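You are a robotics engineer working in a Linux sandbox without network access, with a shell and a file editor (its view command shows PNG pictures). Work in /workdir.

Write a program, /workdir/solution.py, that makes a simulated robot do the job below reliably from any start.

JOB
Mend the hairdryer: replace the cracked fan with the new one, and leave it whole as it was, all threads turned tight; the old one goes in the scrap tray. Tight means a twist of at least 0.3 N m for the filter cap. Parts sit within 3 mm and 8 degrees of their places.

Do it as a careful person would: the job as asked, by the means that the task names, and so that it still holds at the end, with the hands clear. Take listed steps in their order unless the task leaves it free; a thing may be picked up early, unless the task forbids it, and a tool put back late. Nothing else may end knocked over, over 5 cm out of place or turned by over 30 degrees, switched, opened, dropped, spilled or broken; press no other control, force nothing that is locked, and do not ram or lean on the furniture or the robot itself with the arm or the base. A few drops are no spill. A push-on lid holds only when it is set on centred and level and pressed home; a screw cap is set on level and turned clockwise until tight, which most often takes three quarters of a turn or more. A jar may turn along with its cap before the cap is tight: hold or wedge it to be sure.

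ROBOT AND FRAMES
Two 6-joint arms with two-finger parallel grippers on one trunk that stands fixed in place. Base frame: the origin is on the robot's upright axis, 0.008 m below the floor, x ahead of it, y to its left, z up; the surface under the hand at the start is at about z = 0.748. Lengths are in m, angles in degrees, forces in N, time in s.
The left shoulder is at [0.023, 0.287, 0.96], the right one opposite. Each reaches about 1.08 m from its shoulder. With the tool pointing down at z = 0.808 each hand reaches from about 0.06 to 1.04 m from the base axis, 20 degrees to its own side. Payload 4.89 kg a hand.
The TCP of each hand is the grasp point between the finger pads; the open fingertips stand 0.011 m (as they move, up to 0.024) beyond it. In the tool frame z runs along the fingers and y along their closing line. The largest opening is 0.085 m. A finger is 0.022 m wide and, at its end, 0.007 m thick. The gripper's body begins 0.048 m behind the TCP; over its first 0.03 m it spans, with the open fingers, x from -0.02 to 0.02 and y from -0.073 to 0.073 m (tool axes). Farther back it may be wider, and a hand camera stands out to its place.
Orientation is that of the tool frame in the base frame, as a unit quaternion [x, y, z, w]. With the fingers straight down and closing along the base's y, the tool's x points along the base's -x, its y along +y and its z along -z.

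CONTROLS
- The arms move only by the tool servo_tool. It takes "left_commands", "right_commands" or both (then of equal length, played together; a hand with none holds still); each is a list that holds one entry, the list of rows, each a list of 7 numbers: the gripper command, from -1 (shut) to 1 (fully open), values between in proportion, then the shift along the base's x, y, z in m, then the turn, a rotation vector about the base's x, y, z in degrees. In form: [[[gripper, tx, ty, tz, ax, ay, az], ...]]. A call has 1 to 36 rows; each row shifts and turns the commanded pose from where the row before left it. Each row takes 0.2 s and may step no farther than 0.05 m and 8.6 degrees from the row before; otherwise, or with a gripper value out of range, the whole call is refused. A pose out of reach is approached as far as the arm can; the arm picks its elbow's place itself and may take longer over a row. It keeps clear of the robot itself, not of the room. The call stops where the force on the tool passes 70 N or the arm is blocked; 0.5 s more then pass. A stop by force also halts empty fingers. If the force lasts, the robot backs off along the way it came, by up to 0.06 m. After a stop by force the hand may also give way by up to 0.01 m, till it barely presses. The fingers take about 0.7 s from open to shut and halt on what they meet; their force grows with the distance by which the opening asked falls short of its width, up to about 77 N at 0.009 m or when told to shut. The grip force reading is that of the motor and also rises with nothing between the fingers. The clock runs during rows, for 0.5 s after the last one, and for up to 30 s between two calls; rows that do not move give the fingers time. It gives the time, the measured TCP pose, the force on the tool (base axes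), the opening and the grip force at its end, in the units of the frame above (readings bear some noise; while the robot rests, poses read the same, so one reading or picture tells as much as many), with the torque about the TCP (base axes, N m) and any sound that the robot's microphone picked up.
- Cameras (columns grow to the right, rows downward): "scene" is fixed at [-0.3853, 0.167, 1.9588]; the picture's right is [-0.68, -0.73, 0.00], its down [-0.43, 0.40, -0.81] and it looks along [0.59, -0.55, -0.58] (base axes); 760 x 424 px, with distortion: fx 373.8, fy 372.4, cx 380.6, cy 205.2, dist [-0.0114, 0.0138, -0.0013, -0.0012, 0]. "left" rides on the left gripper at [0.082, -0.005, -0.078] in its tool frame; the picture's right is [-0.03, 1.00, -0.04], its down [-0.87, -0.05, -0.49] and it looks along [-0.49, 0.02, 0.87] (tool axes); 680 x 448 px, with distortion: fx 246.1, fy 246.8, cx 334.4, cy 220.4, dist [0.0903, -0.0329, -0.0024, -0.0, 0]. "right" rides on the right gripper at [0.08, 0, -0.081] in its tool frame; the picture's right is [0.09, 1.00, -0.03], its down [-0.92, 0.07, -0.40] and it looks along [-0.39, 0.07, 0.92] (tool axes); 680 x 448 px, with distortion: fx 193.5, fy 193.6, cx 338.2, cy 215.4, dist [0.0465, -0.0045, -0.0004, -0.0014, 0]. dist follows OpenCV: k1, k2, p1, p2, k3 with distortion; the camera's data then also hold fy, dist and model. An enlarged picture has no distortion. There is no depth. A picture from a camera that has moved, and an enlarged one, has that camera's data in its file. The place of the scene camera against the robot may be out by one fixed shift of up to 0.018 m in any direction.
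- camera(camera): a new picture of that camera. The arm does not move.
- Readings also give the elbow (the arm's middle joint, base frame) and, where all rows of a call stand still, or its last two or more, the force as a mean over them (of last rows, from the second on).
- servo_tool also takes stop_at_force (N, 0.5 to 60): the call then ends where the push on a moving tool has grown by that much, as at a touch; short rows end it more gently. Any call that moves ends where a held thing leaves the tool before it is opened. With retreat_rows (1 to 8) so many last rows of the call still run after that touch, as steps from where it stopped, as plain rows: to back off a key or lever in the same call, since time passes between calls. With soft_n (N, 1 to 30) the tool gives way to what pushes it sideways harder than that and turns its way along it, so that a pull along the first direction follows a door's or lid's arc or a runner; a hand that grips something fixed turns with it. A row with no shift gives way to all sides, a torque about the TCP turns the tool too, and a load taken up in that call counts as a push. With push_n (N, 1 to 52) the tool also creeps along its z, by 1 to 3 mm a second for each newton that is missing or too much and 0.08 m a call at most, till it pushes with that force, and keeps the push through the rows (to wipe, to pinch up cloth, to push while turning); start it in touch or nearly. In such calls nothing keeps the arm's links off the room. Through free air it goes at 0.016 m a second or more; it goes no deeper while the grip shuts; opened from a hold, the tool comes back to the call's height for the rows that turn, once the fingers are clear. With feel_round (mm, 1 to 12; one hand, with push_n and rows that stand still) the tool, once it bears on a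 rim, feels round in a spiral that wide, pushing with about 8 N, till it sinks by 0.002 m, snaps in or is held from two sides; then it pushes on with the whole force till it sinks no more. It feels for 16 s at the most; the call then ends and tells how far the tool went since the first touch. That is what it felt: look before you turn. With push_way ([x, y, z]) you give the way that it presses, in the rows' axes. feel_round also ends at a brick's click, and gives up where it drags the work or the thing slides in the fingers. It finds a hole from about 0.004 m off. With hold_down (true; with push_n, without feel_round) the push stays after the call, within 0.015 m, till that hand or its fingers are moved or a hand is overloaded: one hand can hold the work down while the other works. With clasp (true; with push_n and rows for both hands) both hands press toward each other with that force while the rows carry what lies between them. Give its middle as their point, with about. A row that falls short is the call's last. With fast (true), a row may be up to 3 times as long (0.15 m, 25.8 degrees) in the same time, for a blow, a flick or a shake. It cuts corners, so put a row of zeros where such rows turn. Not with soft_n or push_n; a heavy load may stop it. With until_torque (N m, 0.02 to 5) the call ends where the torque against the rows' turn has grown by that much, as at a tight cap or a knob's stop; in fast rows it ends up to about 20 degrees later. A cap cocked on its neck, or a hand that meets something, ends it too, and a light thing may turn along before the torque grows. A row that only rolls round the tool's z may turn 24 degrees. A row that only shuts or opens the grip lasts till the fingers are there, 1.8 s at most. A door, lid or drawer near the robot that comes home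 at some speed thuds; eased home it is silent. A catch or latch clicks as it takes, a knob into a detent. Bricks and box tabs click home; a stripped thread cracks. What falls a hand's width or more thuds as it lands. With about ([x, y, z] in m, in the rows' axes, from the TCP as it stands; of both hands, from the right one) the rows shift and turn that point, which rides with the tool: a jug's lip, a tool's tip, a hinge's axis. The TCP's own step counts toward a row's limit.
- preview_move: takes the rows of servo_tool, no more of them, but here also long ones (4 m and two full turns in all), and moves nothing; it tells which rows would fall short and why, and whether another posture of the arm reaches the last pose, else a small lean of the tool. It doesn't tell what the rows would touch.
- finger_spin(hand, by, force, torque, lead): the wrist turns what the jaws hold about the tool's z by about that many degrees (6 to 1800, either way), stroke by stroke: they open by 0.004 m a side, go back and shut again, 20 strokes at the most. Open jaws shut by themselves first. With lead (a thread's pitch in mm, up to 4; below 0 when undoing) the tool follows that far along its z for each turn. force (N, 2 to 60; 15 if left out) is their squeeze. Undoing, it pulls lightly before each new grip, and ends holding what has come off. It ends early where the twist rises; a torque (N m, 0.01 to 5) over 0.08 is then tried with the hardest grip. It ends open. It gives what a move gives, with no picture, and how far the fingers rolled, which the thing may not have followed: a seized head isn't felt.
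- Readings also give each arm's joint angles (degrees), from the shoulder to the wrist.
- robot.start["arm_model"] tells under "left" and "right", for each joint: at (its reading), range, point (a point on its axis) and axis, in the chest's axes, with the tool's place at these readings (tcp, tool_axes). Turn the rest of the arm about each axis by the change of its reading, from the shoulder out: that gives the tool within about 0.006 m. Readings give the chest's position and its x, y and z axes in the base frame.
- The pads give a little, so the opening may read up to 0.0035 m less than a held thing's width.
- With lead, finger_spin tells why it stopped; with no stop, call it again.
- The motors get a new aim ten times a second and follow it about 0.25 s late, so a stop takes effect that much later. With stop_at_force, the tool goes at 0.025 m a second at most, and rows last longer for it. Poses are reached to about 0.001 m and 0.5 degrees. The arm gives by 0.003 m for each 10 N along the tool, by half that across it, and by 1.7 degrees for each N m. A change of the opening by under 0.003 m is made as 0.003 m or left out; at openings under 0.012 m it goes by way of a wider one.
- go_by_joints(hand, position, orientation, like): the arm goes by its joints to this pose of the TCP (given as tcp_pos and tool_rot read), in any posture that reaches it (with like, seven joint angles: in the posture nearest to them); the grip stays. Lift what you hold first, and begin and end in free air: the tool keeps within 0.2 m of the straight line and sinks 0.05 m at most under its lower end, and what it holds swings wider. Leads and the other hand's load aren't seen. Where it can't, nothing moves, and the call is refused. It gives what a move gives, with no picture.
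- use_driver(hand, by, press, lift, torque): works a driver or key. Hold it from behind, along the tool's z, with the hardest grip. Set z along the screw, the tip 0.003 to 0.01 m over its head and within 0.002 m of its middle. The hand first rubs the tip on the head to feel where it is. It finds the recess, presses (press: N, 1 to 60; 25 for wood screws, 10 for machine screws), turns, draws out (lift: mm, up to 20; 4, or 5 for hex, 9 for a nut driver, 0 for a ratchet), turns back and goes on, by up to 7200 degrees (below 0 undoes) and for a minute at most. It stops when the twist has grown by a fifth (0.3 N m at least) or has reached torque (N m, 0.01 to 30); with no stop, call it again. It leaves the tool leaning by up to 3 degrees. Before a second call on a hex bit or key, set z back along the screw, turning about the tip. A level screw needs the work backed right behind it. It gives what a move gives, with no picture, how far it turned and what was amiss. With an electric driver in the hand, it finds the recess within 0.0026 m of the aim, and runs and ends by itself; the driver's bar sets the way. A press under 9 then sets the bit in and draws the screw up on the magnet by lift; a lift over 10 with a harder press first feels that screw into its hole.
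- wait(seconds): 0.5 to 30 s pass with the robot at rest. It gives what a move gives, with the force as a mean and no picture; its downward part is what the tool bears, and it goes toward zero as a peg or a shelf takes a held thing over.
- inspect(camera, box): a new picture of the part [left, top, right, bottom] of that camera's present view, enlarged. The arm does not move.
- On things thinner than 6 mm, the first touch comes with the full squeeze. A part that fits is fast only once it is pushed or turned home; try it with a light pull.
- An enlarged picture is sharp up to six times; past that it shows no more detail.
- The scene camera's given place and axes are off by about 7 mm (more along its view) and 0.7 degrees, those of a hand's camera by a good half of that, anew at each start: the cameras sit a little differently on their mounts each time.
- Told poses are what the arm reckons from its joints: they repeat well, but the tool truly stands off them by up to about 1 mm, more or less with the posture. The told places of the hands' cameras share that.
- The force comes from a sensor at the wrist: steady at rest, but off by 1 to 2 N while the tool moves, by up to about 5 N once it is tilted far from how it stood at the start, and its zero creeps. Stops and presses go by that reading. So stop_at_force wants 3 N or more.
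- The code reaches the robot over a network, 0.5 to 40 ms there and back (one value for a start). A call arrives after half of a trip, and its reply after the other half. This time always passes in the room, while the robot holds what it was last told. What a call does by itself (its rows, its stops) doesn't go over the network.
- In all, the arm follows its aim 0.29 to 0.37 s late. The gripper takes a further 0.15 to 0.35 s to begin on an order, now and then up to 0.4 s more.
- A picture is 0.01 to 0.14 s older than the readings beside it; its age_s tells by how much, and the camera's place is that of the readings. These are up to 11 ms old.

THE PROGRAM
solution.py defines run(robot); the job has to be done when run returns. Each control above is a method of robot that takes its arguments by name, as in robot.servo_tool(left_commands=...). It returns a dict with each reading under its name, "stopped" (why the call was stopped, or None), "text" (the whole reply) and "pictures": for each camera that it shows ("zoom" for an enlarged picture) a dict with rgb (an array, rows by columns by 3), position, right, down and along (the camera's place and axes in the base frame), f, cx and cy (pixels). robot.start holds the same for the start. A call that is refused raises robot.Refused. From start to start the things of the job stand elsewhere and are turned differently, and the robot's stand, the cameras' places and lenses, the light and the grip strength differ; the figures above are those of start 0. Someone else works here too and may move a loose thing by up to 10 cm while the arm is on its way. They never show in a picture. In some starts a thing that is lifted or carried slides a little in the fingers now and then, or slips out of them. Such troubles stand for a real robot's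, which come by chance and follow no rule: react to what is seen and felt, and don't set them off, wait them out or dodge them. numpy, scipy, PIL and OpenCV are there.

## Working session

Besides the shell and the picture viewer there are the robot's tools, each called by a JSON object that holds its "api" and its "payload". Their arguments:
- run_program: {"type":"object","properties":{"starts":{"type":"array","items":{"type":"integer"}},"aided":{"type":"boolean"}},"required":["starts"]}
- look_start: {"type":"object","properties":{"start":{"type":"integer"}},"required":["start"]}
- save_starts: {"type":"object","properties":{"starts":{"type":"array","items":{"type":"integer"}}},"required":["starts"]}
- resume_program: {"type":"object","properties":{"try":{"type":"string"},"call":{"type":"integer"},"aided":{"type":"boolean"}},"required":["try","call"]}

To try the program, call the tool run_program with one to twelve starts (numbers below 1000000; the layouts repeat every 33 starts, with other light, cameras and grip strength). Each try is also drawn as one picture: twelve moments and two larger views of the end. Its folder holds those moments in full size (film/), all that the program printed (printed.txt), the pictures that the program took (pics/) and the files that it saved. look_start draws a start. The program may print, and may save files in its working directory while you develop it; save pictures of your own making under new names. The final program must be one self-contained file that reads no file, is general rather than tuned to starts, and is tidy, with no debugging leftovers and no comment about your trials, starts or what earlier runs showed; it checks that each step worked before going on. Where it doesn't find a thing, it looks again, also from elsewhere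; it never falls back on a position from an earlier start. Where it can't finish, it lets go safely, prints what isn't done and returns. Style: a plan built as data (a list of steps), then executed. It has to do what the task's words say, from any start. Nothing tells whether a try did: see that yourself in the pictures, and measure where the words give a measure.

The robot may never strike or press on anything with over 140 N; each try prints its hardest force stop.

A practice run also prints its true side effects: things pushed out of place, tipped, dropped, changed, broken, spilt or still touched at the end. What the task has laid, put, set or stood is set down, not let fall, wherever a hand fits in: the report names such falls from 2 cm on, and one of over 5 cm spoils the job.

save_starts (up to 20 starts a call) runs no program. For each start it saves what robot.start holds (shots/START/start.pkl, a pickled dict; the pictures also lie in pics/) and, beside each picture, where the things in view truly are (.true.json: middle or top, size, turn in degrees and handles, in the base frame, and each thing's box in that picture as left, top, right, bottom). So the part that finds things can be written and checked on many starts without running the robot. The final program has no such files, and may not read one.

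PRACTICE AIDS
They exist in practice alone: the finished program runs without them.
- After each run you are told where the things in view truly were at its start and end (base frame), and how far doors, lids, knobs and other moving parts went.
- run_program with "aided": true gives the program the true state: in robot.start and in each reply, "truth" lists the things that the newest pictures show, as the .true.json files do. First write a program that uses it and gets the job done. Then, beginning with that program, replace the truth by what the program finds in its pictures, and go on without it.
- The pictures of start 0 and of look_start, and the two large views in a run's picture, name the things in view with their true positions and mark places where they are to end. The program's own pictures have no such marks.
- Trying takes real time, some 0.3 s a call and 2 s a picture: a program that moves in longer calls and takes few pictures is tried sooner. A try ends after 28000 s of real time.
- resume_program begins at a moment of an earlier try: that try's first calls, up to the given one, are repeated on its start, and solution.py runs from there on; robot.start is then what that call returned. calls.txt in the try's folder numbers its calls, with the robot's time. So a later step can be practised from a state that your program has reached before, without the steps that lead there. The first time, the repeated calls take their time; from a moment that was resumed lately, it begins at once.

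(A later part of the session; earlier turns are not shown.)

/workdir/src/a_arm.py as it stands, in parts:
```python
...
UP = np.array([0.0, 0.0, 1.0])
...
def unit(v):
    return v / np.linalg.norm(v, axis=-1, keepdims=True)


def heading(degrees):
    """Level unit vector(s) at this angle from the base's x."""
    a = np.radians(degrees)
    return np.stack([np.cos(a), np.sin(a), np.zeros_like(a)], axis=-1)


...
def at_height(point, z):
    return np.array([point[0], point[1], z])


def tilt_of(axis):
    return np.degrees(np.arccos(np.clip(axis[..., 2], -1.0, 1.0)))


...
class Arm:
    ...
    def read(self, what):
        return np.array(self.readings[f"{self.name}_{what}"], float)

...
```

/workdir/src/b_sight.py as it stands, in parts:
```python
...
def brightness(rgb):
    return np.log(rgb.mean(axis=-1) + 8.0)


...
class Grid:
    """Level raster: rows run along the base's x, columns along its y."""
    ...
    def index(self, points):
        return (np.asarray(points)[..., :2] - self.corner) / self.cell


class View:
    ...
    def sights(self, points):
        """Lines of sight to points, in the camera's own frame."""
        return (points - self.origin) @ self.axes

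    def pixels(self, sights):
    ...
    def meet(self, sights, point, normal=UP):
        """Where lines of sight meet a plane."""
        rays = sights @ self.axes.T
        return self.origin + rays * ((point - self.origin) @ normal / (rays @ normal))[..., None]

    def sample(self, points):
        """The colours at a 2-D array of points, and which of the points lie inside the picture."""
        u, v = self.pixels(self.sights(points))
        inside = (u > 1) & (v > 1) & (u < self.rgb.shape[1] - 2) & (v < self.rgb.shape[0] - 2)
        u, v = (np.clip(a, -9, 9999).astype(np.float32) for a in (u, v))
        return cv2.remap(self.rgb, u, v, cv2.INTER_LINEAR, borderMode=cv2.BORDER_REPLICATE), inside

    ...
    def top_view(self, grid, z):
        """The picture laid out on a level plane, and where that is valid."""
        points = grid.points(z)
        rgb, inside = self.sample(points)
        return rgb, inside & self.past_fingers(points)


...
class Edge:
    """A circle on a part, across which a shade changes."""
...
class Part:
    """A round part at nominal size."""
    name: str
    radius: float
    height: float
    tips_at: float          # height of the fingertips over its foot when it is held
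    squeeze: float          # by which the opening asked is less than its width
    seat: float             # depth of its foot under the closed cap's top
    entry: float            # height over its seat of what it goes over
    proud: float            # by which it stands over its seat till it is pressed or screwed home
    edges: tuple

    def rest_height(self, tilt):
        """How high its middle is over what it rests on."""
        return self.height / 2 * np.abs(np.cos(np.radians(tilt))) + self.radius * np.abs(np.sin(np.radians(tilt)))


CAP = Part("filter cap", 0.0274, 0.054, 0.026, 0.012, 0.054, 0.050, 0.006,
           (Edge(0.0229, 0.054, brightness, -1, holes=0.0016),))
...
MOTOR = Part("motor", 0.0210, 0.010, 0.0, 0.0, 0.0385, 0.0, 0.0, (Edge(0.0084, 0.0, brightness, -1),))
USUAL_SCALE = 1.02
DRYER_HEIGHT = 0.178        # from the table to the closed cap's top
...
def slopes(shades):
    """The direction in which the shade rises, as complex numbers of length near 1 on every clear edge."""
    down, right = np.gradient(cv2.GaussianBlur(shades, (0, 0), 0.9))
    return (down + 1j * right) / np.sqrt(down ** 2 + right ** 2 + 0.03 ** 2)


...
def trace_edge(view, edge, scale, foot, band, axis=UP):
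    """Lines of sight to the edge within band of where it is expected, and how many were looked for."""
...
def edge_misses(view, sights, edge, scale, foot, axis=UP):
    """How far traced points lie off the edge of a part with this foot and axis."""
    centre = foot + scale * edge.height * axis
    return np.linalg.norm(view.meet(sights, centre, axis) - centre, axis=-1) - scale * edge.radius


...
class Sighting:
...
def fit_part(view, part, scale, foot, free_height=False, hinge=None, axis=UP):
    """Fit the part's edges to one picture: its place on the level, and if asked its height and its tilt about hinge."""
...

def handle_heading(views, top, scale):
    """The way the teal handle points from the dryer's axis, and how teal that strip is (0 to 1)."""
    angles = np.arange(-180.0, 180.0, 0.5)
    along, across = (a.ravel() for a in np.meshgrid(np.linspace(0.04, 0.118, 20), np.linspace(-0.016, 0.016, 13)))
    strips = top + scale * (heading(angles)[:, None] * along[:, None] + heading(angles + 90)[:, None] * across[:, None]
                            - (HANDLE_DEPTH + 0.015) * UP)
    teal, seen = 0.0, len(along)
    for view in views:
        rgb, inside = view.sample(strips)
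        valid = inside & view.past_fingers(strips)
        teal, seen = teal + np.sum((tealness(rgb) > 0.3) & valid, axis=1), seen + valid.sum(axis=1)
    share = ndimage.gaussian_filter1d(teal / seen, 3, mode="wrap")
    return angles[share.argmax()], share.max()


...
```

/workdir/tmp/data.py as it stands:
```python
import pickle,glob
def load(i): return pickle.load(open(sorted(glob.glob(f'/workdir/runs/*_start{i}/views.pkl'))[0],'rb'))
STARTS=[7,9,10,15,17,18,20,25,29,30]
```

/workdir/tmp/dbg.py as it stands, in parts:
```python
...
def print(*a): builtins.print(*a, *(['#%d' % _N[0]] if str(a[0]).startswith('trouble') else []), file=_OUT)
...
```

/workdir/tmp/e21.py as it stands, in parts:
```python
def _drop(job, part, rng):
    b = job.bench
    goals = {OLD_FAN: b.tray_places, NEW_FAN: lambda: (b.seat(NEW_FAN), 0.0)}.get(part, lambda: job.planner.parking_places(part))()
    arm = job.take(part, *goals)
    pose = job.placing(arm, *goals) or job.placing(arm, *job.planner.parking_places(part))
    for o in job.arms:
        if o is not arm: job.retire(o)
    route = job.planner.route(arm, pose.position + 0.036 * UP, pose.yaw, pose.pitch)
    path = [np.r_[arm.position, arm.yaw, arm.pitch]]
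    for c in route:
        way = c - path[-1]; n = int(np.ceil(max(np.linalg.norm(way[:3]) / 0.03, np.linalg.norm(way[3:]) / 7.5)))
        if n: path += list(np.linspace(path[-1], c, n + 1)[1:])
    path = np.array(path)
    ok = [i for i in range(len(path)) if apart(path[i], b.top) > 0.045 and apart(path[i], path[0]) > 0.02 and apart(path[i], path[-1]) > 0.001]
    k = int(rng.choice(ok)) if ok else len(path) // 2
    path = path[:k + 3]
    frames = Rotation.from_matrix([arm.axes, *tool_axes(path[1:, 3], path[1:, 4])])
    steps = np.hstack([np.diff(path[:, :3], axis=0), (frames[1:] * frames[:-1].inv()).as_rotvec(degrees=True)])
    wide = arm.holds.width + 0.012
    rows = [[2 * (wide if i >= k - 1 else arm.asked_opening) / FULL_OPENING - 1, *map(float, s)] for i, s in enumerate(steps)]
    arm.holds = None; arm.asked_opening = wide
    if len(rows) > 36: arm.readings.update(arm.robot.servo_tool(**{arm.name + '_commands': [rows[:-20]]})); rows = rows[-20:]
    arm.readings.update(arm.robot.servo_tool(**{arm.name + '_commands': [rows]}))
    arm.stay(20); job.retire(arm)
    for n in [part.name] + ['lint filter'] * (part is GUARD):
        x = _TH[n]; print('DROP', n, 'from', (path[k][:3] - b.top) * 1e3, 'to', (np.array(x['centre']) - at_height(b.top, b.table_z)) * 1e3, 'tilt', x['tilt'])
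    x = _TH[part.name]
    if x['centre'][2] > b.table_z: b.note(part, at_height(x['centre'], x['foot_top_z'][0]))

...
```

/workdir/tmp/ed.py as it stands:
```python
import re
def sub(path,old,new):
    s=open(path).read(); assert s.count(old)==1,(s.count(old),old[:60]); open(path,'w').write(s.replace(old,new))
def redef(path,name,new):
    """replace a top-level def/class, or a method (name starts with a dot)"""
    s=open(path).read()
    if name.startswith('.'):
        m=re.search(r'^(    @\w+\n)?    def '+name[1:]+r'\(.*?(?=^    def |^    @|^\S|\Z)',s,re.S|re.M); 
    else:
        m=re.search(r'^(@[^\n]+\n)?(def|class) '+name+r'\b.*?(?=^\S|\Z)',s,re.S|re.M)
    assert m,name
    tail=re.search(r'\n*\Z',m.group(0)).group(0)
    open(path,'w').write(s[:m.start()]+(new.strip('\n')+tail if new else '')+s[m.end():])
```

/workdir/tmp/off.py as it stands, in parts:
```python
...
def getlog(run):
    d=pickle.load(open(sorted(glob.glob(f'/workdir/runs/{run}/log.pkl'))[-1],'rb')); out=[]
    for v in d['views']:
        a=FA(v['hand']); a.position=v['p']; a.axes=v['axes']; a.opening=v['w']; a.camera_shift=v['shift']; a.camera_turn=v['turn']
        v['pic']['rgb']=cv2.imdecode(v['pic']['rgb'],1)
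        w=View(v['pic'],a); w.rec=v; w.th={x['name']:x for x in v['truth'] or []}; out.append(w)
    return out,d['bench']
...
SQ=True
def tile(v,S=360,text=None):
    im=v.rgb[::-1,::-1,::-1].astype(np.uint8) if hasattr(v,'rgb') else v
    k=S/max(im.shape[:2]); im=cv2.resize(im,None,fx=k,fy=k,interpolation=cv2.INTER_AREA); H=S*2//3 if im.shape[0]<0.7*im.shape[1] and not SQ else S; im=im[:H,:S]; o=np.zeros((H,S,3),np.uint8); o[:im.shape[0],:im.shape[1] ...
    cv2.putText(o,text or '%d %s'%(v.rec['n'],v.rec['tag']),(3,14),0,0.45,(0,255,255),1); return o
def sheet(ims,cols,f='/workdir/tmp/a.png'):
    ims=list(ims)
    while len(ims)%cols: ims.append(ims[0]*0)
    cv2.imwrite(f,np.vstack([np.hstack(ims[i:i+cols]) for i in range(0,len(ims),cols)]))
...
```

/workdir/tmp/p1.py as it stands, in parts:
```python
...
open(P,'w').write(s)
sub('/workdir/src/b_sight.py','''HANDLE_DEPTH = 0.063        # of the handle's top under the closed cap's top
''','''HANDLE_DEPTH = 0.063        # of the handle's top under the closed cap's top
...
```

```bash
cd /workdir && for d in runs/030_*; do echo "== $d"; grep -E "^DROP|trouble|Error|Failed" $d/log.txt | cut -c1-130; done
```

```text
== runs/030_start0
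DROP filter cap from [-91.8  58.3  65.8] to [-82.9  66.4  28.1] tilt 179
KeyError: 'fan guard'
== runs/030_start1
DROP filter cap from [-73.2  47.   64.8] to [-23.   76.5  33.6] tilt 166
DROP fan guard from [-104.4   33.    37.1] to [-162.    79.5   17.6] tilt 0
DROP lint filter from [-104.4   33.    37.1] to [-353.   -94.5 -733.4] tilt 0
DROP cracked fan from [  7.9 147.1  -6.9] to [  9.1 166.1  13.6] tilt 0
DROP new fan from [-66.5 -48.2   9.3] to [-134.9  -36.9    9.6] tilt 0
== runs/030_start15
DROP filter cap from [-44.5  75.8  79.2] to [-103.9   -4.    27.7] tilt 180
DROP fan guard from [-40.1  65.5  66.6] to [-60.9  53.   22.7] tilt 16
DROP lint filter from [-40.1  65.5  66.6] to [-69.9 132.    5.7] tilt 180
DROP cracked fan from [ 19.6 119.2  21.6] to [ 51.7 111.2   9.7] tilt 180
DROP new fan from [ 43.2 -68.9   9.4] to [  55.7 -103.8    9.7] tilt 0
== runs/030_start17
DROP filter cap from [-62.9  66.8  75.1] to [ -90.6  259.5 -712.6] tilt 180
DROP fan guard from [-91.5  71.1  34.4] to [-38.6  76.5  23.4] tilt 15
DROP lint filter from [-91.5  71.1  34.4] to [-85.6 106.5   5.4] tilt 180
DROP cracked fan from [ 16.1 164.4  19.4] to [ 38.7 198.4  13.4] tilt 0
DROP new fan from [ 11.5 -68.1   8.1] to [  93.7 -118.6    9.4] tilt 0
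== runs/030_start18
DROP filter cap from [-47.5  36.6  64.8] to [ 101.5 1506.4 -712.4] tilt 90
DROP fan guard from [-37.7  28.9  38.4] to [-573.5  131.4 -722.4] tilt 180
DROP lint filter from [-37.7  28.9  38.4] to [-326.5  173.4 -733.4] tilt 0
DROP cracked fan from [-0.5 46.5  7.5] to [-4.2 93.4  9.6] tilt 180
DROP new fan from [ -50.4 -151.4   -2.6] to [ -49.2 -136.6    9.6] tilt 0
== runs/030_start2
DROP filter cap from [-91.3  71.2  61.7] to [-140.4 -144.7   28. ] tilt 90
DROP fan guard from [-54.1  34.7  35. ] to [-1584.4   408.3  -716. ] tilt 90
DROP lint filter from [-54.1  34.7  35. ] to [-531.4  231.3 -734. ] tilt 180
trouble the cracked fan does not come off #316
== runs/030_start20
DROP filter cap from [-73.4  56.6  68.2] to [-130.     1.1   27.1] tilt 90
DROP fan guard from [-47.4  56.3  41. ] to [-2389.   1244.1  -716.9] tilt 90
DROP lint filter from [-47.4  56.3  41. ] to [-73.  106.1   6.1] tilt 180
DROP cracked fan from [ 26.7 100.6  12.4] to [ 211.2  857.4 -730.9] tilt 0
DROP new fan from [  16.7 -108.9    1.6] to [  45.2 -173.6    9.1] tilt 180
== runs/030_start4
DROP filter cap from [-55.4  42.2  68. ] to [-766.2  490.2 -712.6] tilt 0
DROP fan guard from [-91.4  71.1  38.9] to [-89.2  72.2  17.4] tilt 0
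DROP lint filter from [-91.4  71.1  38.9] to [-89.2  72.2  34.4] tilt 0
DROP cracked fan from [16.9 73.   8.6] to [43.2 73.8  9.4] tilt 180
DROP new fan from [-19.5 -85.8  12. ] to [ -28.8 -108.2    9.4] tilt 180
== runs/030_start5
DROP filter cap from [-73.2  46.6  64.6] to [ -956.1 -1096.1  -711.9] tilt 90
DROP fan guard from [-54.1  27.7  38.9] to [-433.1  113.9 -722.9] tilt 162
DROP lint filter from [-54.1  27.7  38.9] to [-121.1   58.9    6.1] tilt 180
DROP cracked fan from [ 23.7 121.9  21.5] to [ 47.9 169.2  13.1] tilt 180
DROP new fan from [-24.9 -41.9  11.7] to [ -51.1 -307.8   19.1] tilt 90
== runs/030_start6
DROP filter cap from [-73.4 -33.4  68.3] to [-146.7   68.8 -710.9] tilt 180
DROP fan guard from [-62.   -2.1  42.2] to [-207.7  292.8 -721.9] tilt 162
DROP lint filter from [-62.   -2.1  42.2] to [-390.7 -464.2 -733.9] tilt 180
DROP cracked fan from [-58.1 -26.8   8.8] to [-212.6  800.4 -719.9] tilt 90
DROP new fan from [ -63.7 -121.9   -0.4] to [ -88.6 -166.6   20.1] tilt 90
== runs/030_start7
DROP filter cap from [-73.3  46.9  70. ] to [-144.8   90.7   26.1] tilt 0
DROP fan guard from [-71.1 142.7  40.8] to [-75.8 156.7  17.1] tilt 0
DROP lint filter from [-71.1 142.7  40.8] to [-74.8 156.7  33.1] tilt 0
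DROP cracked fan from [ 23.4 105.3  11.2] to [34.1 67.8  9.1] tilt 180
DROP new fan from [-61.1 -45.9   0.6] to [  30.1 -111.2    9.1] tilt 180
== runs/030_start8
DROP filter cap from [-83.2 -33.2  76.1] to [-303.6  -62.  -401.3] tilt 40
KeyError: 'fan guard'
```

```bash
cd /workdir
grep -B8 -A6 'does not come off' runs/030_start2/log.txt | cut -c1-200; cd tmp && cat > t21.py <<'E'
from off import *
D=[]
for r in sorted(glob.glob('/workdir/runs/030_*')):
    r=r.split('/')[-1]; V,b=getlog(r)
    for n in ('filter cap','fan guard','lint filter','cracked fan','new fan'):
        vs=[v for v in V if v.rec['tag']=='fallen' and v.rec['part']==n]
        if vs: D.append((r,n,vs,b))
def ok(n,vs): return n in sys.argv[1:]
sheet([tile(v,266,'%s %s %d'%(r[9:],n[:9],vs[0].th[n]['tilt'] if n in vs[0].th else -1)) for r,n,vs,b in sorted(D,key=lambda d:d[1]) if ok(n,vs) for v in vs],6)
print([v.rgb.shape for v in D[0][2]])
E
sed -i 's/H=S\*2\/\/3/H=S*2\/\/3 if im.shape[0]<0.7*im.shape[1] and not SQ else S/; s/^def tile/SQ=True\ndef tile/' off.py; python t21.py 'filter cap' 'fan guard'
```

```text
      #271 {} None {'heard': 'thud, thud'} [1.1, -0.4, 0.8] [0.08, 0.14, 0.0]
DROP fan guard from [-54.1  34.7  35. ] to [-1584.4   408.3  -716. ] tilt 90
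DROP lint filter from [-54.1  34.7  35. ] to [-531.4  231.3 -734. ] tilt 180
    #281 travel left [  0.    0.  -39.9] yaw -24 pitch 0 score 24.2
    #283 locate left cracked fan 0.01 vs guess [-0.5  0.3  0. ] vs truth [-0.1  0.9  0.2]
    #295 travel right [ 95.1   2.5 -64.5] yaw 58 pitch 30 score 17.0
    #302 travel left [  0.    0.  -39.9] yaw -12 pitch 20 score 20.6
    #311 close cracked fan w 38.1 of 39.3 67.9 [-1.5 -0.2 -0.7]
trouble the cracked fan does not come off #316
      #317 {} None {'heard': 'pop'} [1.1, -0.1, 0.3] [0.03, 0.14, 0.01]
      #325 {} None {'heard': 'thud'} [1.1, -0.1, 0.3] [0.02, 0.13, 0.01]
END filter cap [-139.9 -144.9   28. ] tilt 90
    #361 travel left [-140.8 -139.1 -154.8] yaw -39 pitch 0 score 24.2
    #369 travel right [-140.8 -139.1 -154.8] yaw 144 pitch 0 score 24.2
    #378 travel left [-140.8 -139.1 -154.8] yaw -151 pitch 0 score 24.2
[(449, 680, 3), (449, 680, 3), (449, 680, 3)]
```

View /workdir/tmp/a.png

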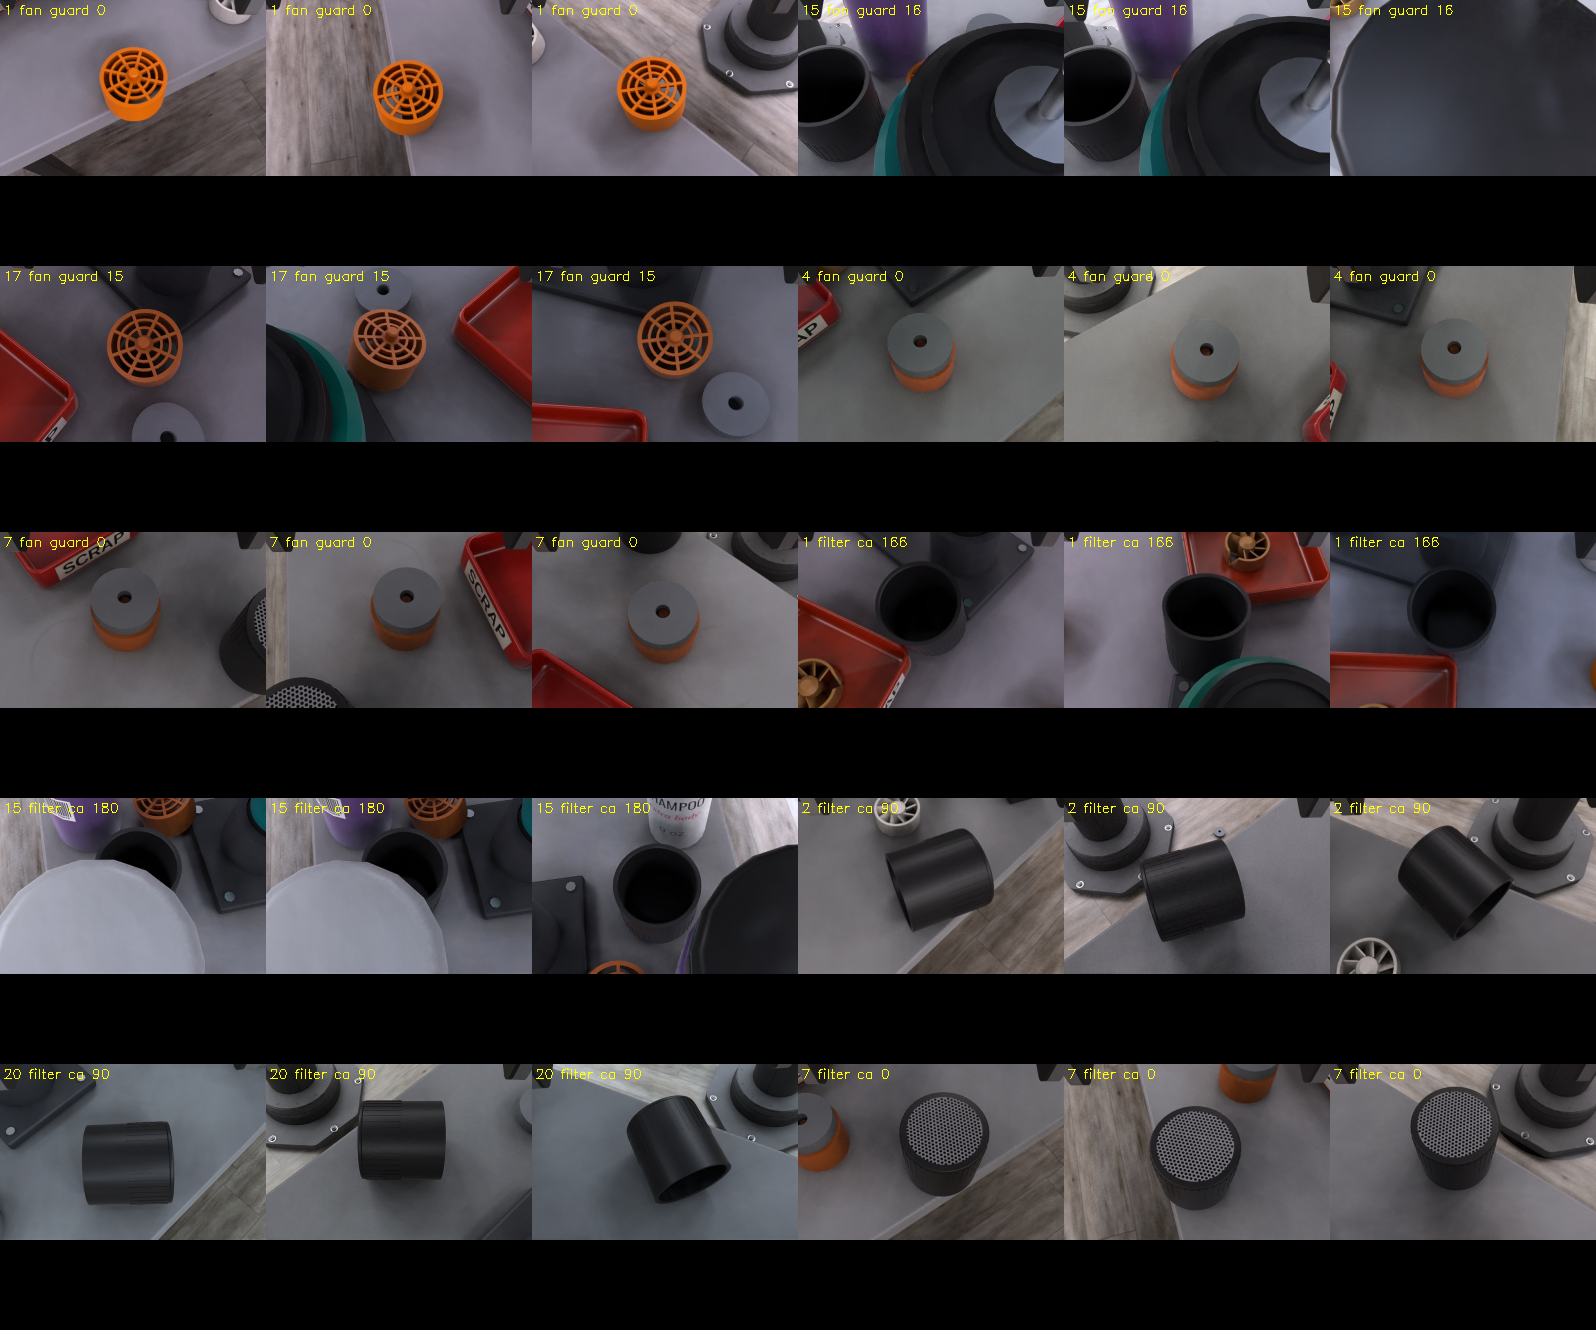

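```bash
cd /workdir/tmp && sed -i 's/^SQ=True/SQ=False/' off.py && cat > t22.py <<'E'
from off import *
def fallen():
    D=[]
    for r in sorted(glob.glob('/workdir/runs/030_*')):
        r=r.split('/')[-1]; V,b=getlog(r)
        for n in ('filter cap','fan guard','lint filter','cracked fan','new fan'):
            vs=[v for v in V if v.rec['tag']=='fallen' and v.rec['part']==n]
            th={}
            for v in V: th.update(v.th)
            if vs: D.append((r,n,vs,b,th[n]))
    return sorted(D,key=lambda d:(d[1],d[4]['tilt']))
def crop(v,c,r=0.032,S=176,text=''):
    s=v.sights(np.array(c)); u,w=v.pixels(s); k=r/s[2]*v.picture['f']
    im=cv2.warpAffine(v.rgb[...,::-1].astype(np.uint8),np.array([[-2*k/S,0,u+k],[0,-2*k/S,w+k]]),(S,S),flags=cv2.WARP_INVERSE_MAP|cv2.INTER_LINEAR)
    cv2.putText(im,text,(3,12),0,0.42,(0,255,255),1); return im
if __name__=='__main__':
    sheet([crop(v,t['centre'],text='%s %s %d'%(r[9:],n[:9],t['tilt'])) for r,n,vs,b,t in fallen() if n in sys.argv[1:] for v in vs],9)
E
python t22.py 'new fan' 'cracked fan' 'lint filter'
```

```text
(no output)
```

View /workdir/tmp/a.png

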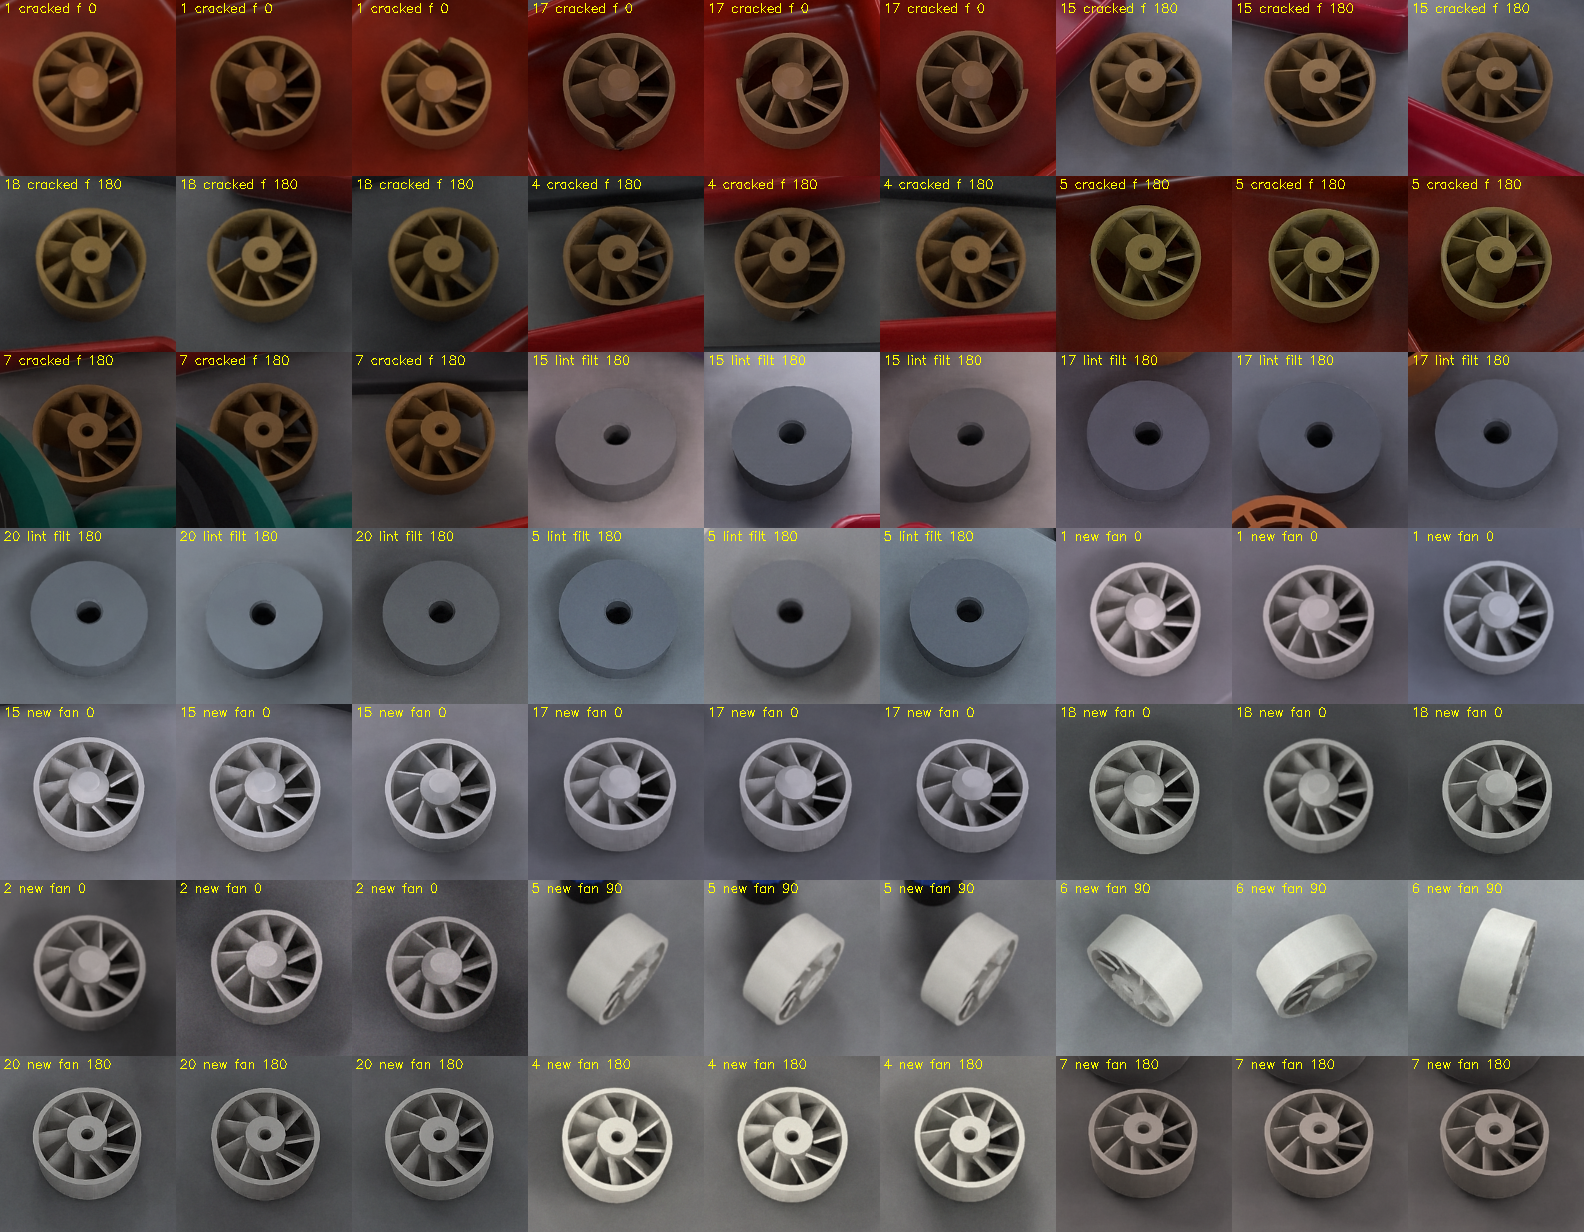

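```bash
cd /workdir && python - <<'E'
import sys; sys.path.insert(0,'tmp')
from ed import *
p='src/b_sight.py'
s=open(p).read()
a=s.index('CAP = Part("filter cap"'); b=s.index('USUAL_SCALE = ')
s=s[:a]+'''MESH = Edge(0.0229, 0.054, brightness, -1, holes=0.0016)
FILTER_HOLE = Edge(0.0045, 0.039, brightness, 1, -1)
BORE = Edge(0.0022, 0.0, brightness, 1)
CAP = Part("filter cap", radius=0.0274, height=0.054, wall=0.054, seat=0.054, edges=(MESH,), mark=MESH,
           tips_at=0.026, squeeze=0.012, entry=0.050, proud=0.006)
GUARD = Part("fan guard", radius=0.0230, height=0.039, wall=0.028, seat=0.043,
             edges=(Edge(0.0231, 0.0, orangeness, -1, 1), Edge(0.0211, 0.028, orangeness, 1, 1), FILTER_HOLE),
             mark=FILTER_HOLE, tips_at=0.010, squeeze=0.006, entry=0.023)
OLD_FAN = Part("cracked fan", radius=0.0192, height=0.019, wall=0.016, seat=0.039,
               edges=(Edge(0.0192, 0.016, warmth, -1, -1), Edge(0.0192, 0.0, warmth, -1, 1)),
               mark=BORE, tips_at=0.003, squeeze=0.012, entry=0.011)
NEW_FAN = replace(OLD_FAN, name="new fan", squeeze=0.006, proud=0.001,
                  edges=(Edge(0.0192, 0.016, brightness, -1, -1), Edge(0.0174, 0.016, brightness, 1, 1)))
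MOTOR = Part("motor", radius=0.0210, height=0.010, wall=0.0, seat=0.0385, edges=(Edge(0.0084, 0.0, brightness, -1),))
'''+s[b:]
open(p,'w').write(s)
sub(p,'''    tips_at: float          # height of the fingertips over its foot when it is held
    squeeze: float          # by which the opening asked is less than its width
    seat: float             # depth of its foot under the closed cap's top
    entry: float            # height over its seat of what it goes over
    proud: float            # by which it stands over its seat till it is pressed or screwed home
    edges: tuple
''','''    wall: float             # height of its outer wall
    seat: float             # depth of its foot under the closed cap's top
    edges: tuple            # by which it is found when it stands upright
    mark: Edge = None       # tells its two ends apart
    tips_at: float = 0.0    # height of the fingertips over its foot when it is held
    squeeze: float = 0.0    # by which the opening asked is less than its width
    entry: float = 0.0      # height over its seat of what it goes over
    proud: float = 0.0      # by which it stands over its seat till it is pressed or screwed home
''')
sub(p,'''def handle_heading(''','''def outlines(eye, middles, axes, radius, length):
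    """For n cylinders, a path round what is seen of each: its nearer end, one side, its farther end, the other side."""
    along = np.sum((eye - middles) * axes, axis=1, keepdims=True)
    toward = eye - middles - along * axes
    limb = np.arccos(np.minimum(radius / np.linalg.norm(toward, axis=1, keepdims=True), 1.0))
    steps, turning_points = np.arange(49), [0, 28, 32, 44, 48]
    angles = np.interp(steps, [0, 28], [-2 * np.pi, 0.0]) + limb * np.interp(steps, turning_points, [1, 1, 1, -1, -1])
    heights = np.sign(along) * length / 2 * np.interp(steps, turning_points, [1, 1, -1, -1, 1])
    frames = np.stack([unit(toward), np.cross(axes, unit(toward)), axes], axis=1)
    return middles[:, None] + np.dstack([radius * np.cos(angles), radius * np.sin(angles), heights]) @ frames


def fit_outline(views, part, scale, ground):
    """Fit the part's wall, in any position on or a little over a spot, to several pictures: middle, axis and match."""
    grid, radius, length = Grid(ground, 0.09, 0.0006), scale * part.radius, scale * part.wall
    fields = []
    for view in views:
        rgb, valid = view.top_view(grid, ground[2])
        field = np.mean([slopes(np.log(colour + 8.0)) ** 2 for colour in np.moveaxis(rgb, -1, 0)], axis=0)
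        fields.append(ndimage.gaussian_filter(field * valid, 1.0))

    def matches(poses):
        total = 0.0
        for view, field in zip(views, fields):
            points = outlines(view.origin, poses[:, :3], unit(poses[:, 3:]), radius, length)
            path = grid.index(view.meet(view.sights(points), ground))
            cells = np.clip(np.round((path[:, 1:] + path[:, :-1]) / 2), 0, grid.shape[0] - 1).astype(int)
            normals = np.diff(path, axis=1) @ [1.0j, -1.0] + 1e-9
            agreed = (field[cells[..., 0], cells[..., 1]] * normals.conj() / normals).real
            total += np.average(agreed, axis=1, weights=np.abs(normals)) / len(views)
        return total

    axes = np.array([np.sin(np.radians(tilt)) * heading(angle) + np.cos(np.radians(tilt)) * UP
                     for tilt, step in ((0, 360), (15, 45), (40, 24), (65, 18), (90, 14.4))
                     for angle in np.arange(0.0, 360.0, step)])
    places = Grid(ground, 0.02, 0.002).points(ground[2]).reshape(-1, 3)
    batches = [np.hstack([places + (lift + scale * part.rest_height(tilt_of(axis))) * UP, 0 * places + radius * axis])
               for axis in axes for lift in (-0.001, 0.004, 0.01)]
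    chance = np.random.default_rng(0)
    for spread in np.geomspace(0.002, 0.0002, 10):
        poses, match = np.vstack(batches), np.concatenate([matches(batch) for batch in batches])
        best = poses[np.argsort(-match)[:200]]
        batches = [best] + [best + chance.normal(0.0, spread, best.shape) for _ in range(20)]
    return best[0, :3], unit(best[0, 3:]), match.max()


def mark_match(views, part, scale, middle, way):
    """How well the end of the part's wall that faces this way shows its mark; a half if no picture faces it."""
    axis = way if part.mark.height else -way
    foot = middle - scale * part.wall / 2 * axis
    return max((fit_part(view, replace(part, edges=(part.mark,)), scale, foot, axis=axis).match
                for view in views if unit(view.origin - middle - part.wall * way) @ way > 0.15), default=0.5)


def fit_fallen(views, part, scale, ground):
    """The part on a spot, whichever way up it is."""
    middle, axis, match = fit_outline(views, part, scale, ground)
    marked = max((axis, -axis), key=lambda way: mark_match(views, part, scale, middle, way))
    axis = marked if part.mark.height else -marked
    return Sighting(middle - scale * part.wall / 2 * axis, axis, match)


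def changes(before, after, grid, z):
    """For each cell, the share of pictures, taken twice from the same poses, in which it has changed."""
    changed, seen = 0.0, 1.0
    for old, new in zip(before, after):
        (old_rgb, valid), (new_rgb, _) = old.top_view(grid, z), new.top_view(grid, z)
        ratio = cv2.GaussianBlur(np.log((new_rgb + 12.0) / (old_rgb + 12.0)), (0, 0), 1.0)
        if valid.any():
            change = np.abs(ratio - np.median(ratio[valid], axis=0)).max(axis=-1)
            changed, seen = changed + np.clip(change / 0.2 - 0.25, 0.0, 1.0) * valid, seen + valid
    return changed / seen


def handle_heading(''')
E
cd tmp && cat > t23.py <<'E'
from t22 import *
ims=[]
for r,n,vs,b,t in fallen():
    if n not in PARTS or (len(sys.argv)>1 and n not in sys.argv[1:]): continue
    P=PARTS[n]; t0=time.time(); g=at_height(vs[0].rec['at'],b['table_z']); s=b['scale']
    m,a,match=fit_outline(vs,P,s,g); dt=time.time()-t0
    mm=[mark_match(vs,P,s,m,w) for w in (a,-a)]
    marked=a if mm[0]>=mm[1] else -a; ax=marked if P.mark.height else -marked
    mid=m+s*(P.height-P.wall)/2*ax
    print(r[9:],n,'tilt',t['tilt'],'fit %.0f'%tilt_of(ax),'match %.2f'%match,(mid-t['centre'])*1e3,'marks %.2f %.2f'%tuple(mm),'%.1fs'%dt)
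    for v in vs[:2]:
        u,w=v.pixels(v.sights(outlines(v.origin,m[None],a[None],s*P.radius,s*P.wall)[0]))
        cv2.polylines(v.rgb,[np.stack([u,w],1).round().astype(np.int32)],False,(0,255,0),2)
        ims.append(crop(v,t['centre'],0.05,132,'%s %d/%d'%(r[9:],t['tilt'],tilt_of(ax))))
sheet(ims,12)
E
python t23.py
```

```text
1 cracked fan tilt 0 fit 1 match 0.78 [ 1.   -0.51 -1.18] marks 0.00 0.50 1.6s
17 cracked fan tilt 0 fit 1 match 0.78 [-0.73 -0.24  0.69] marks 0.00 0.50 1.6s
15 cracked fan tilt 180 fit 179 match 0.68 [ 0.08 -0.36 -1.17] marks 1.00 0.50 1.6s
18 cracked fan tilt 180 fit 179 match 0.71 [-0.64 -0.28 -2.13] marks 0.64 0.50 1.6s
4 cracked fan tilt 180 fit 179 match 0.71 [-0.45 -0.41 -1.67] marks 1.00 0.50 1.6s
5 cracked fan tilt 180 fit 179 match 0.83 [ 0.77 -0.39 -1.2 ] marks 1.00 0.50 1.6s
7 cracked fan tilt 180 fit 176 match 0.63 [ 0.68  0.22 -1.89] marks 0.95 0.50 1.6s
1 fan guard tilt 0 fit 1 match 0.69 [ 0.55 -0.33  0.98] marks 0.63 0.50 1.6s
4 fan guard tilt 0 fit 178 match 0.49 [-0.23  0.25 -1.8 ] marks 0.00 0.50 1.7s
7 fan guard tilt 0 fit 178 match 0.51 [ 0.9   0.37 -1.95] marks 0.00 0.50 1.6s
17 fan guard tilt 15 fit 15 match 0.70 [0.26 0.1  1.41] marks 0.57 0.50 1.5s
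15 fan guard tilt 16 fit 90 match 0.27 [-34.05 -19.88  10.87] marks 0.50 0.50 1.6s
7 filter cap tilt 0 fit 0 match 0.68 [ 0.1  -0.02  0.09] marks 1.00 0.50 1.6s
2 filter cap tilt 90 fit 88 match 0.77 [-0.3   0.31 -0.75] marks 0.50 0.50 1.7s
20 filter cap tilt 90 fit 93 match 0.71 [-0.09 -0.89 -1.27] marks 0.50 0.50 1.7s
1 filter cap tilt 166 fit 166 match 0.67 [ 0.91 -0.56 -2.39] marks 0.00 0.50 1.7s
15 filter cap tilt 180 fit 166 match 0.50 [ 0.75  4.17 -6.14] marks 0.00 0.50 1.7s
1 new fan tilt 0 fit 3 match 0.85 [-0.41 -0.49 -1.27] marks 0.00 0.50 1.6s
15 new fan tilt 0 fit 2 match 0.81 [-0.07  0.3  -0.59] marks 0.00 0.50 1.6s
17 new fan tilt 0 fit 1 match 0.82 [ 0.16 -0.74  0.32] marks 0.00 0.50 1.6s
18 new fan tilt 0 fit 4 match 0.89 [-0.35  0.42 -1.21] marks 0.00 0.50 1.6s
2 new fan tilt 0 fit 3 match 0.85 [-0.52  1.17 -0.03] marks 0.00 0.50 1.6s
5 new fan tilt 90 fit 90 match 0.76 [-1.88 -0.82 -1.07] marks 0.50 0.00 1.6s
6 new fan tilt 90 fit 90 match 0.69 [-0.3  -0.74 -0.18] marks 0.20 0.00 1.6s
20 new fan tilt 180 fit 178 match 0.84 [ 0.13 -0.03 -0.9 ] marks 1.00 0.50 1.6s
4 new fan tilt 180 fit 179 match 0.87 [-0.13  0.03 -1.23] marks 0.90 0.50 1.5s
7 new fan tilt 180 fit 179 match 0.80 [ 0.33 -0.62 -1.23] marks 1.00 0.50 1.6s
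```

View /workdir/tmp/a.png

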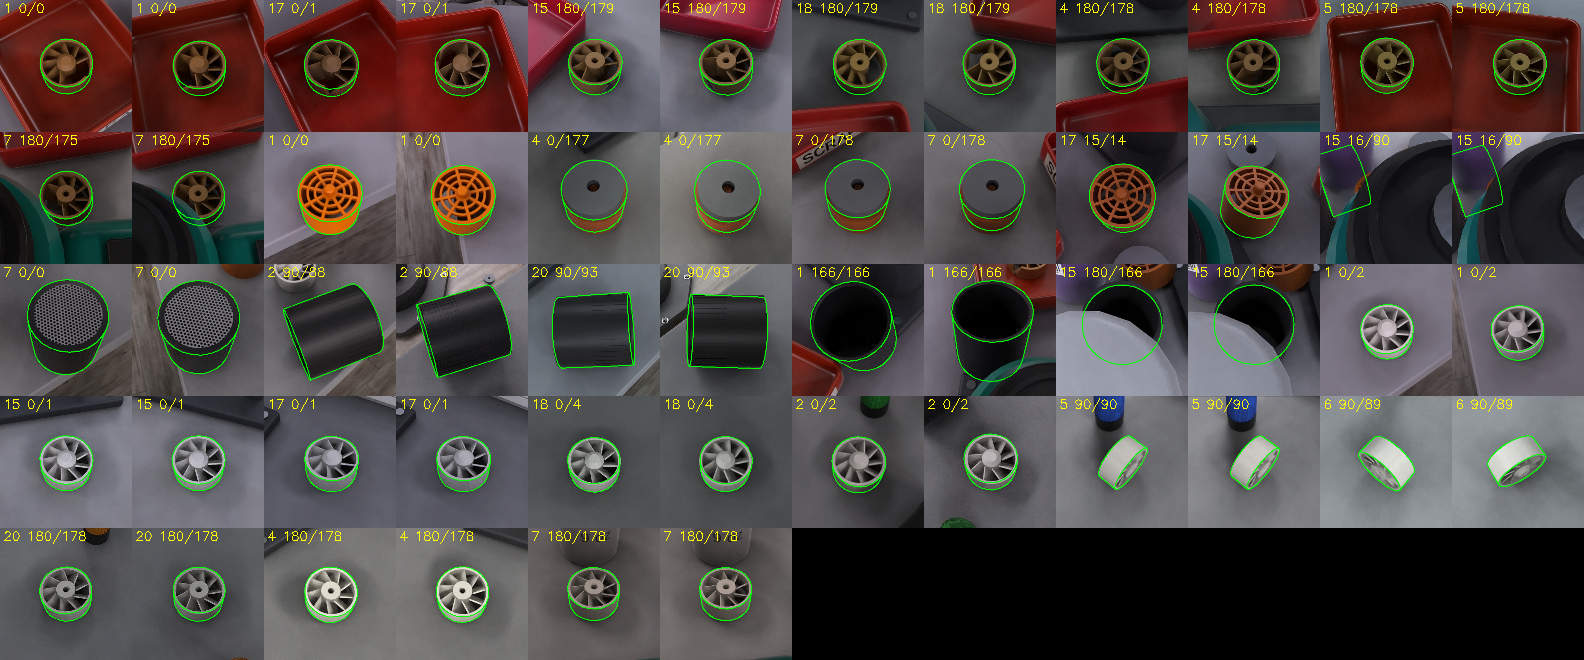

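```bash
cd /workdir/tmp && cat > t24.py <<'E'
from t22 import *
D=fallen()
def calib(n,edges,sel):
    # per-sample xy free; per-edge radius and height free
    S=[(vs,b,t) for r,m,vs,b,t in D if m==n and sel(r,t)]
    tr=[]
    for vs,b,t in S:
        z=b['table_z']+(0.004 if t['foot_top_z'][0]-b['table_z']>0.002 else 0)
        f=at_height(t['centre'],z); tr.append((f,b['scale'],[(v,k,trace_edge(v,e,b['scale'],f,0.0012)[0]) for v in vs for k,e in enumerate(edges)]))
    def res(x):
        out=[]
        for i,(f,s,T) in enumerate(tr):
            d=x[2*len(edges)+2*i:][:2]
            for v,k,si in T:
                e=replace(edges[k],radius=edges[k].radius+x[2*k]*1e-3,height=edges[k].height+x[2*k+1]*1e-3)
                out.append(edge_misses(v,si,e,s,f+np.r_[d,0]*1e-3)/0.00015)
            out.append(np.tile(d/0.4,5))
        return np.concatenate(out)
    x=least_squares(res,np.zeros(2*len(edges)+2*len(S)),loss='cauchy').x
    for k,e in enumerate(edges): print(n,'r %.2f h %.2f'%(e.radius*1e3+x[2*k],e.height*1e3+x[2*k+1]),e.shade.__name__,e.outward,e.half,'n %.0f'%np.mean([len(si) for f,s,T in tr for v,kk,si in T if kk==k]))
calib('new fan',[Edge(.0192,.015,brightness,-1,-1),Edge(.0174,.015,brightness,1,0),Edge(.0192,0,brightness,-1,1),Edge(.0068,.016,brightness,-1,0)],lambda r,t:t['tilt']==0)
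calib('new fan',[Edge(.0192,.018,brightness,-1,-1),Edge(.0174,.018,brightness,1,0),Edge(.0068,.019,brightness,-1,0),Edge(.0022,.019,brightness,1,0)],lambda r,t:t['tilt']==180)
calib('cracked fan',[Edge(.0192,.015,warmth,-1,-1),Edge(.0174,.015,brightness,1,0),Edge(.0192,0,warmth,-1,1),Edge(.0068,.016,brightness,-1,0)],lambda r,t:t['tilt']==0)
calib('lint filter',[Edge(.0045,.011,brightness,1,0),Edge(.021,.011,brightness,-1,1)],lambda r,t:True)
r,n,vs,b,t=[d for d in D if d[1]=='fan guard' and d[0]=='030_start1'][0]
rr=np.arange(0,.025,.0005); c=at_height(t['centre'],b['table_z']+.028*b['scale'])
for v in vs: print((100*brightness(v.sample(c+heading(np.arange(360.))[:,None]*rr[None,:,None]*b['scale'])[0]).mean(0)).astype(int)-350)
calib('fan guard',[Edge(.0231,0,orangeness,-1,1),Edge(.0231,.028,orangeness,-1,-1),Edge(.0175,.028,brightness,-1),Edge(.0115,.028,brightness,-1)],lambda r,t:r=='030_start1')
E
python t24.py
```

```text
new fan r 19.30 h 15.16 brightness -1 -1 n 54
new fan r 17.20 h 15.20 brightness 1 0 n 108
new fan r 19.29 h 0.17 brightness -1 1 n 45
new fan r 7.06 h 15.15 brightness -1 0 n 93
new fan r 19.25 h 17.40 brightness -1 -1 n 60
new fan r 17.25 h 17.34 brightness 1 0 n 120
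new fan r 7.09 h 18.25 brightness -1 0 n 117
new fan r 2.02 h 17.53 brightness 1 0 n 116
cracked fan r 19.44 h 15.67 warmth -1 -1 n 46
cracked fan r 17.13 h 15.72 brightness 1 0 n 96
cracked fan r 19.19 h 0.25 warmth -1 1 n 39
cracked fan r 7.03 h 15.69 brightness -1 0 n 93
lint filter r 4.37 h 9.95 brightness 1 0 n 106
lint filter r 21.13 h 10.52 brightness -1 1 n 46
[150 149 141 129 124 120 117 117 117 118 119 110  92  73  57  42  40  44  53  84 119 132 124  92  55  32  18  25  33  69 113 134 131 103  64  42  32  38  47  56  86 122 134 134 135 136 133 128 126
 127]
[132 131 129 128 127 118 112 108 107 108 107  91  68  53  47  51  54  61  76  88 102 119  99  81  65  51  54  48  60  79  94 118 106  81  65  47  45  43  50  69  86 101 126 131 133 131 128 123 116
 116]
[133 130 129 127 119 115 113 113 113 114 115 114 107  96  87  82  71  74  81  86  94  92 100  92  81  71  58  58  66  72  85  85  96  94  83  72  54  44  54  68  78  94 112 134 136 136 135 133 129
 124]
fan guard r 22.85 h -2.36 orangeness -1 1 n 45
fan guard r 22.58 h 27.78 orangeness -1 -1 n 45
fan guard r 17.00 h 27.03 brightness -1 0 n 68
fan guard r 11.61 h 26.68 brightness -1 0 n 85
```

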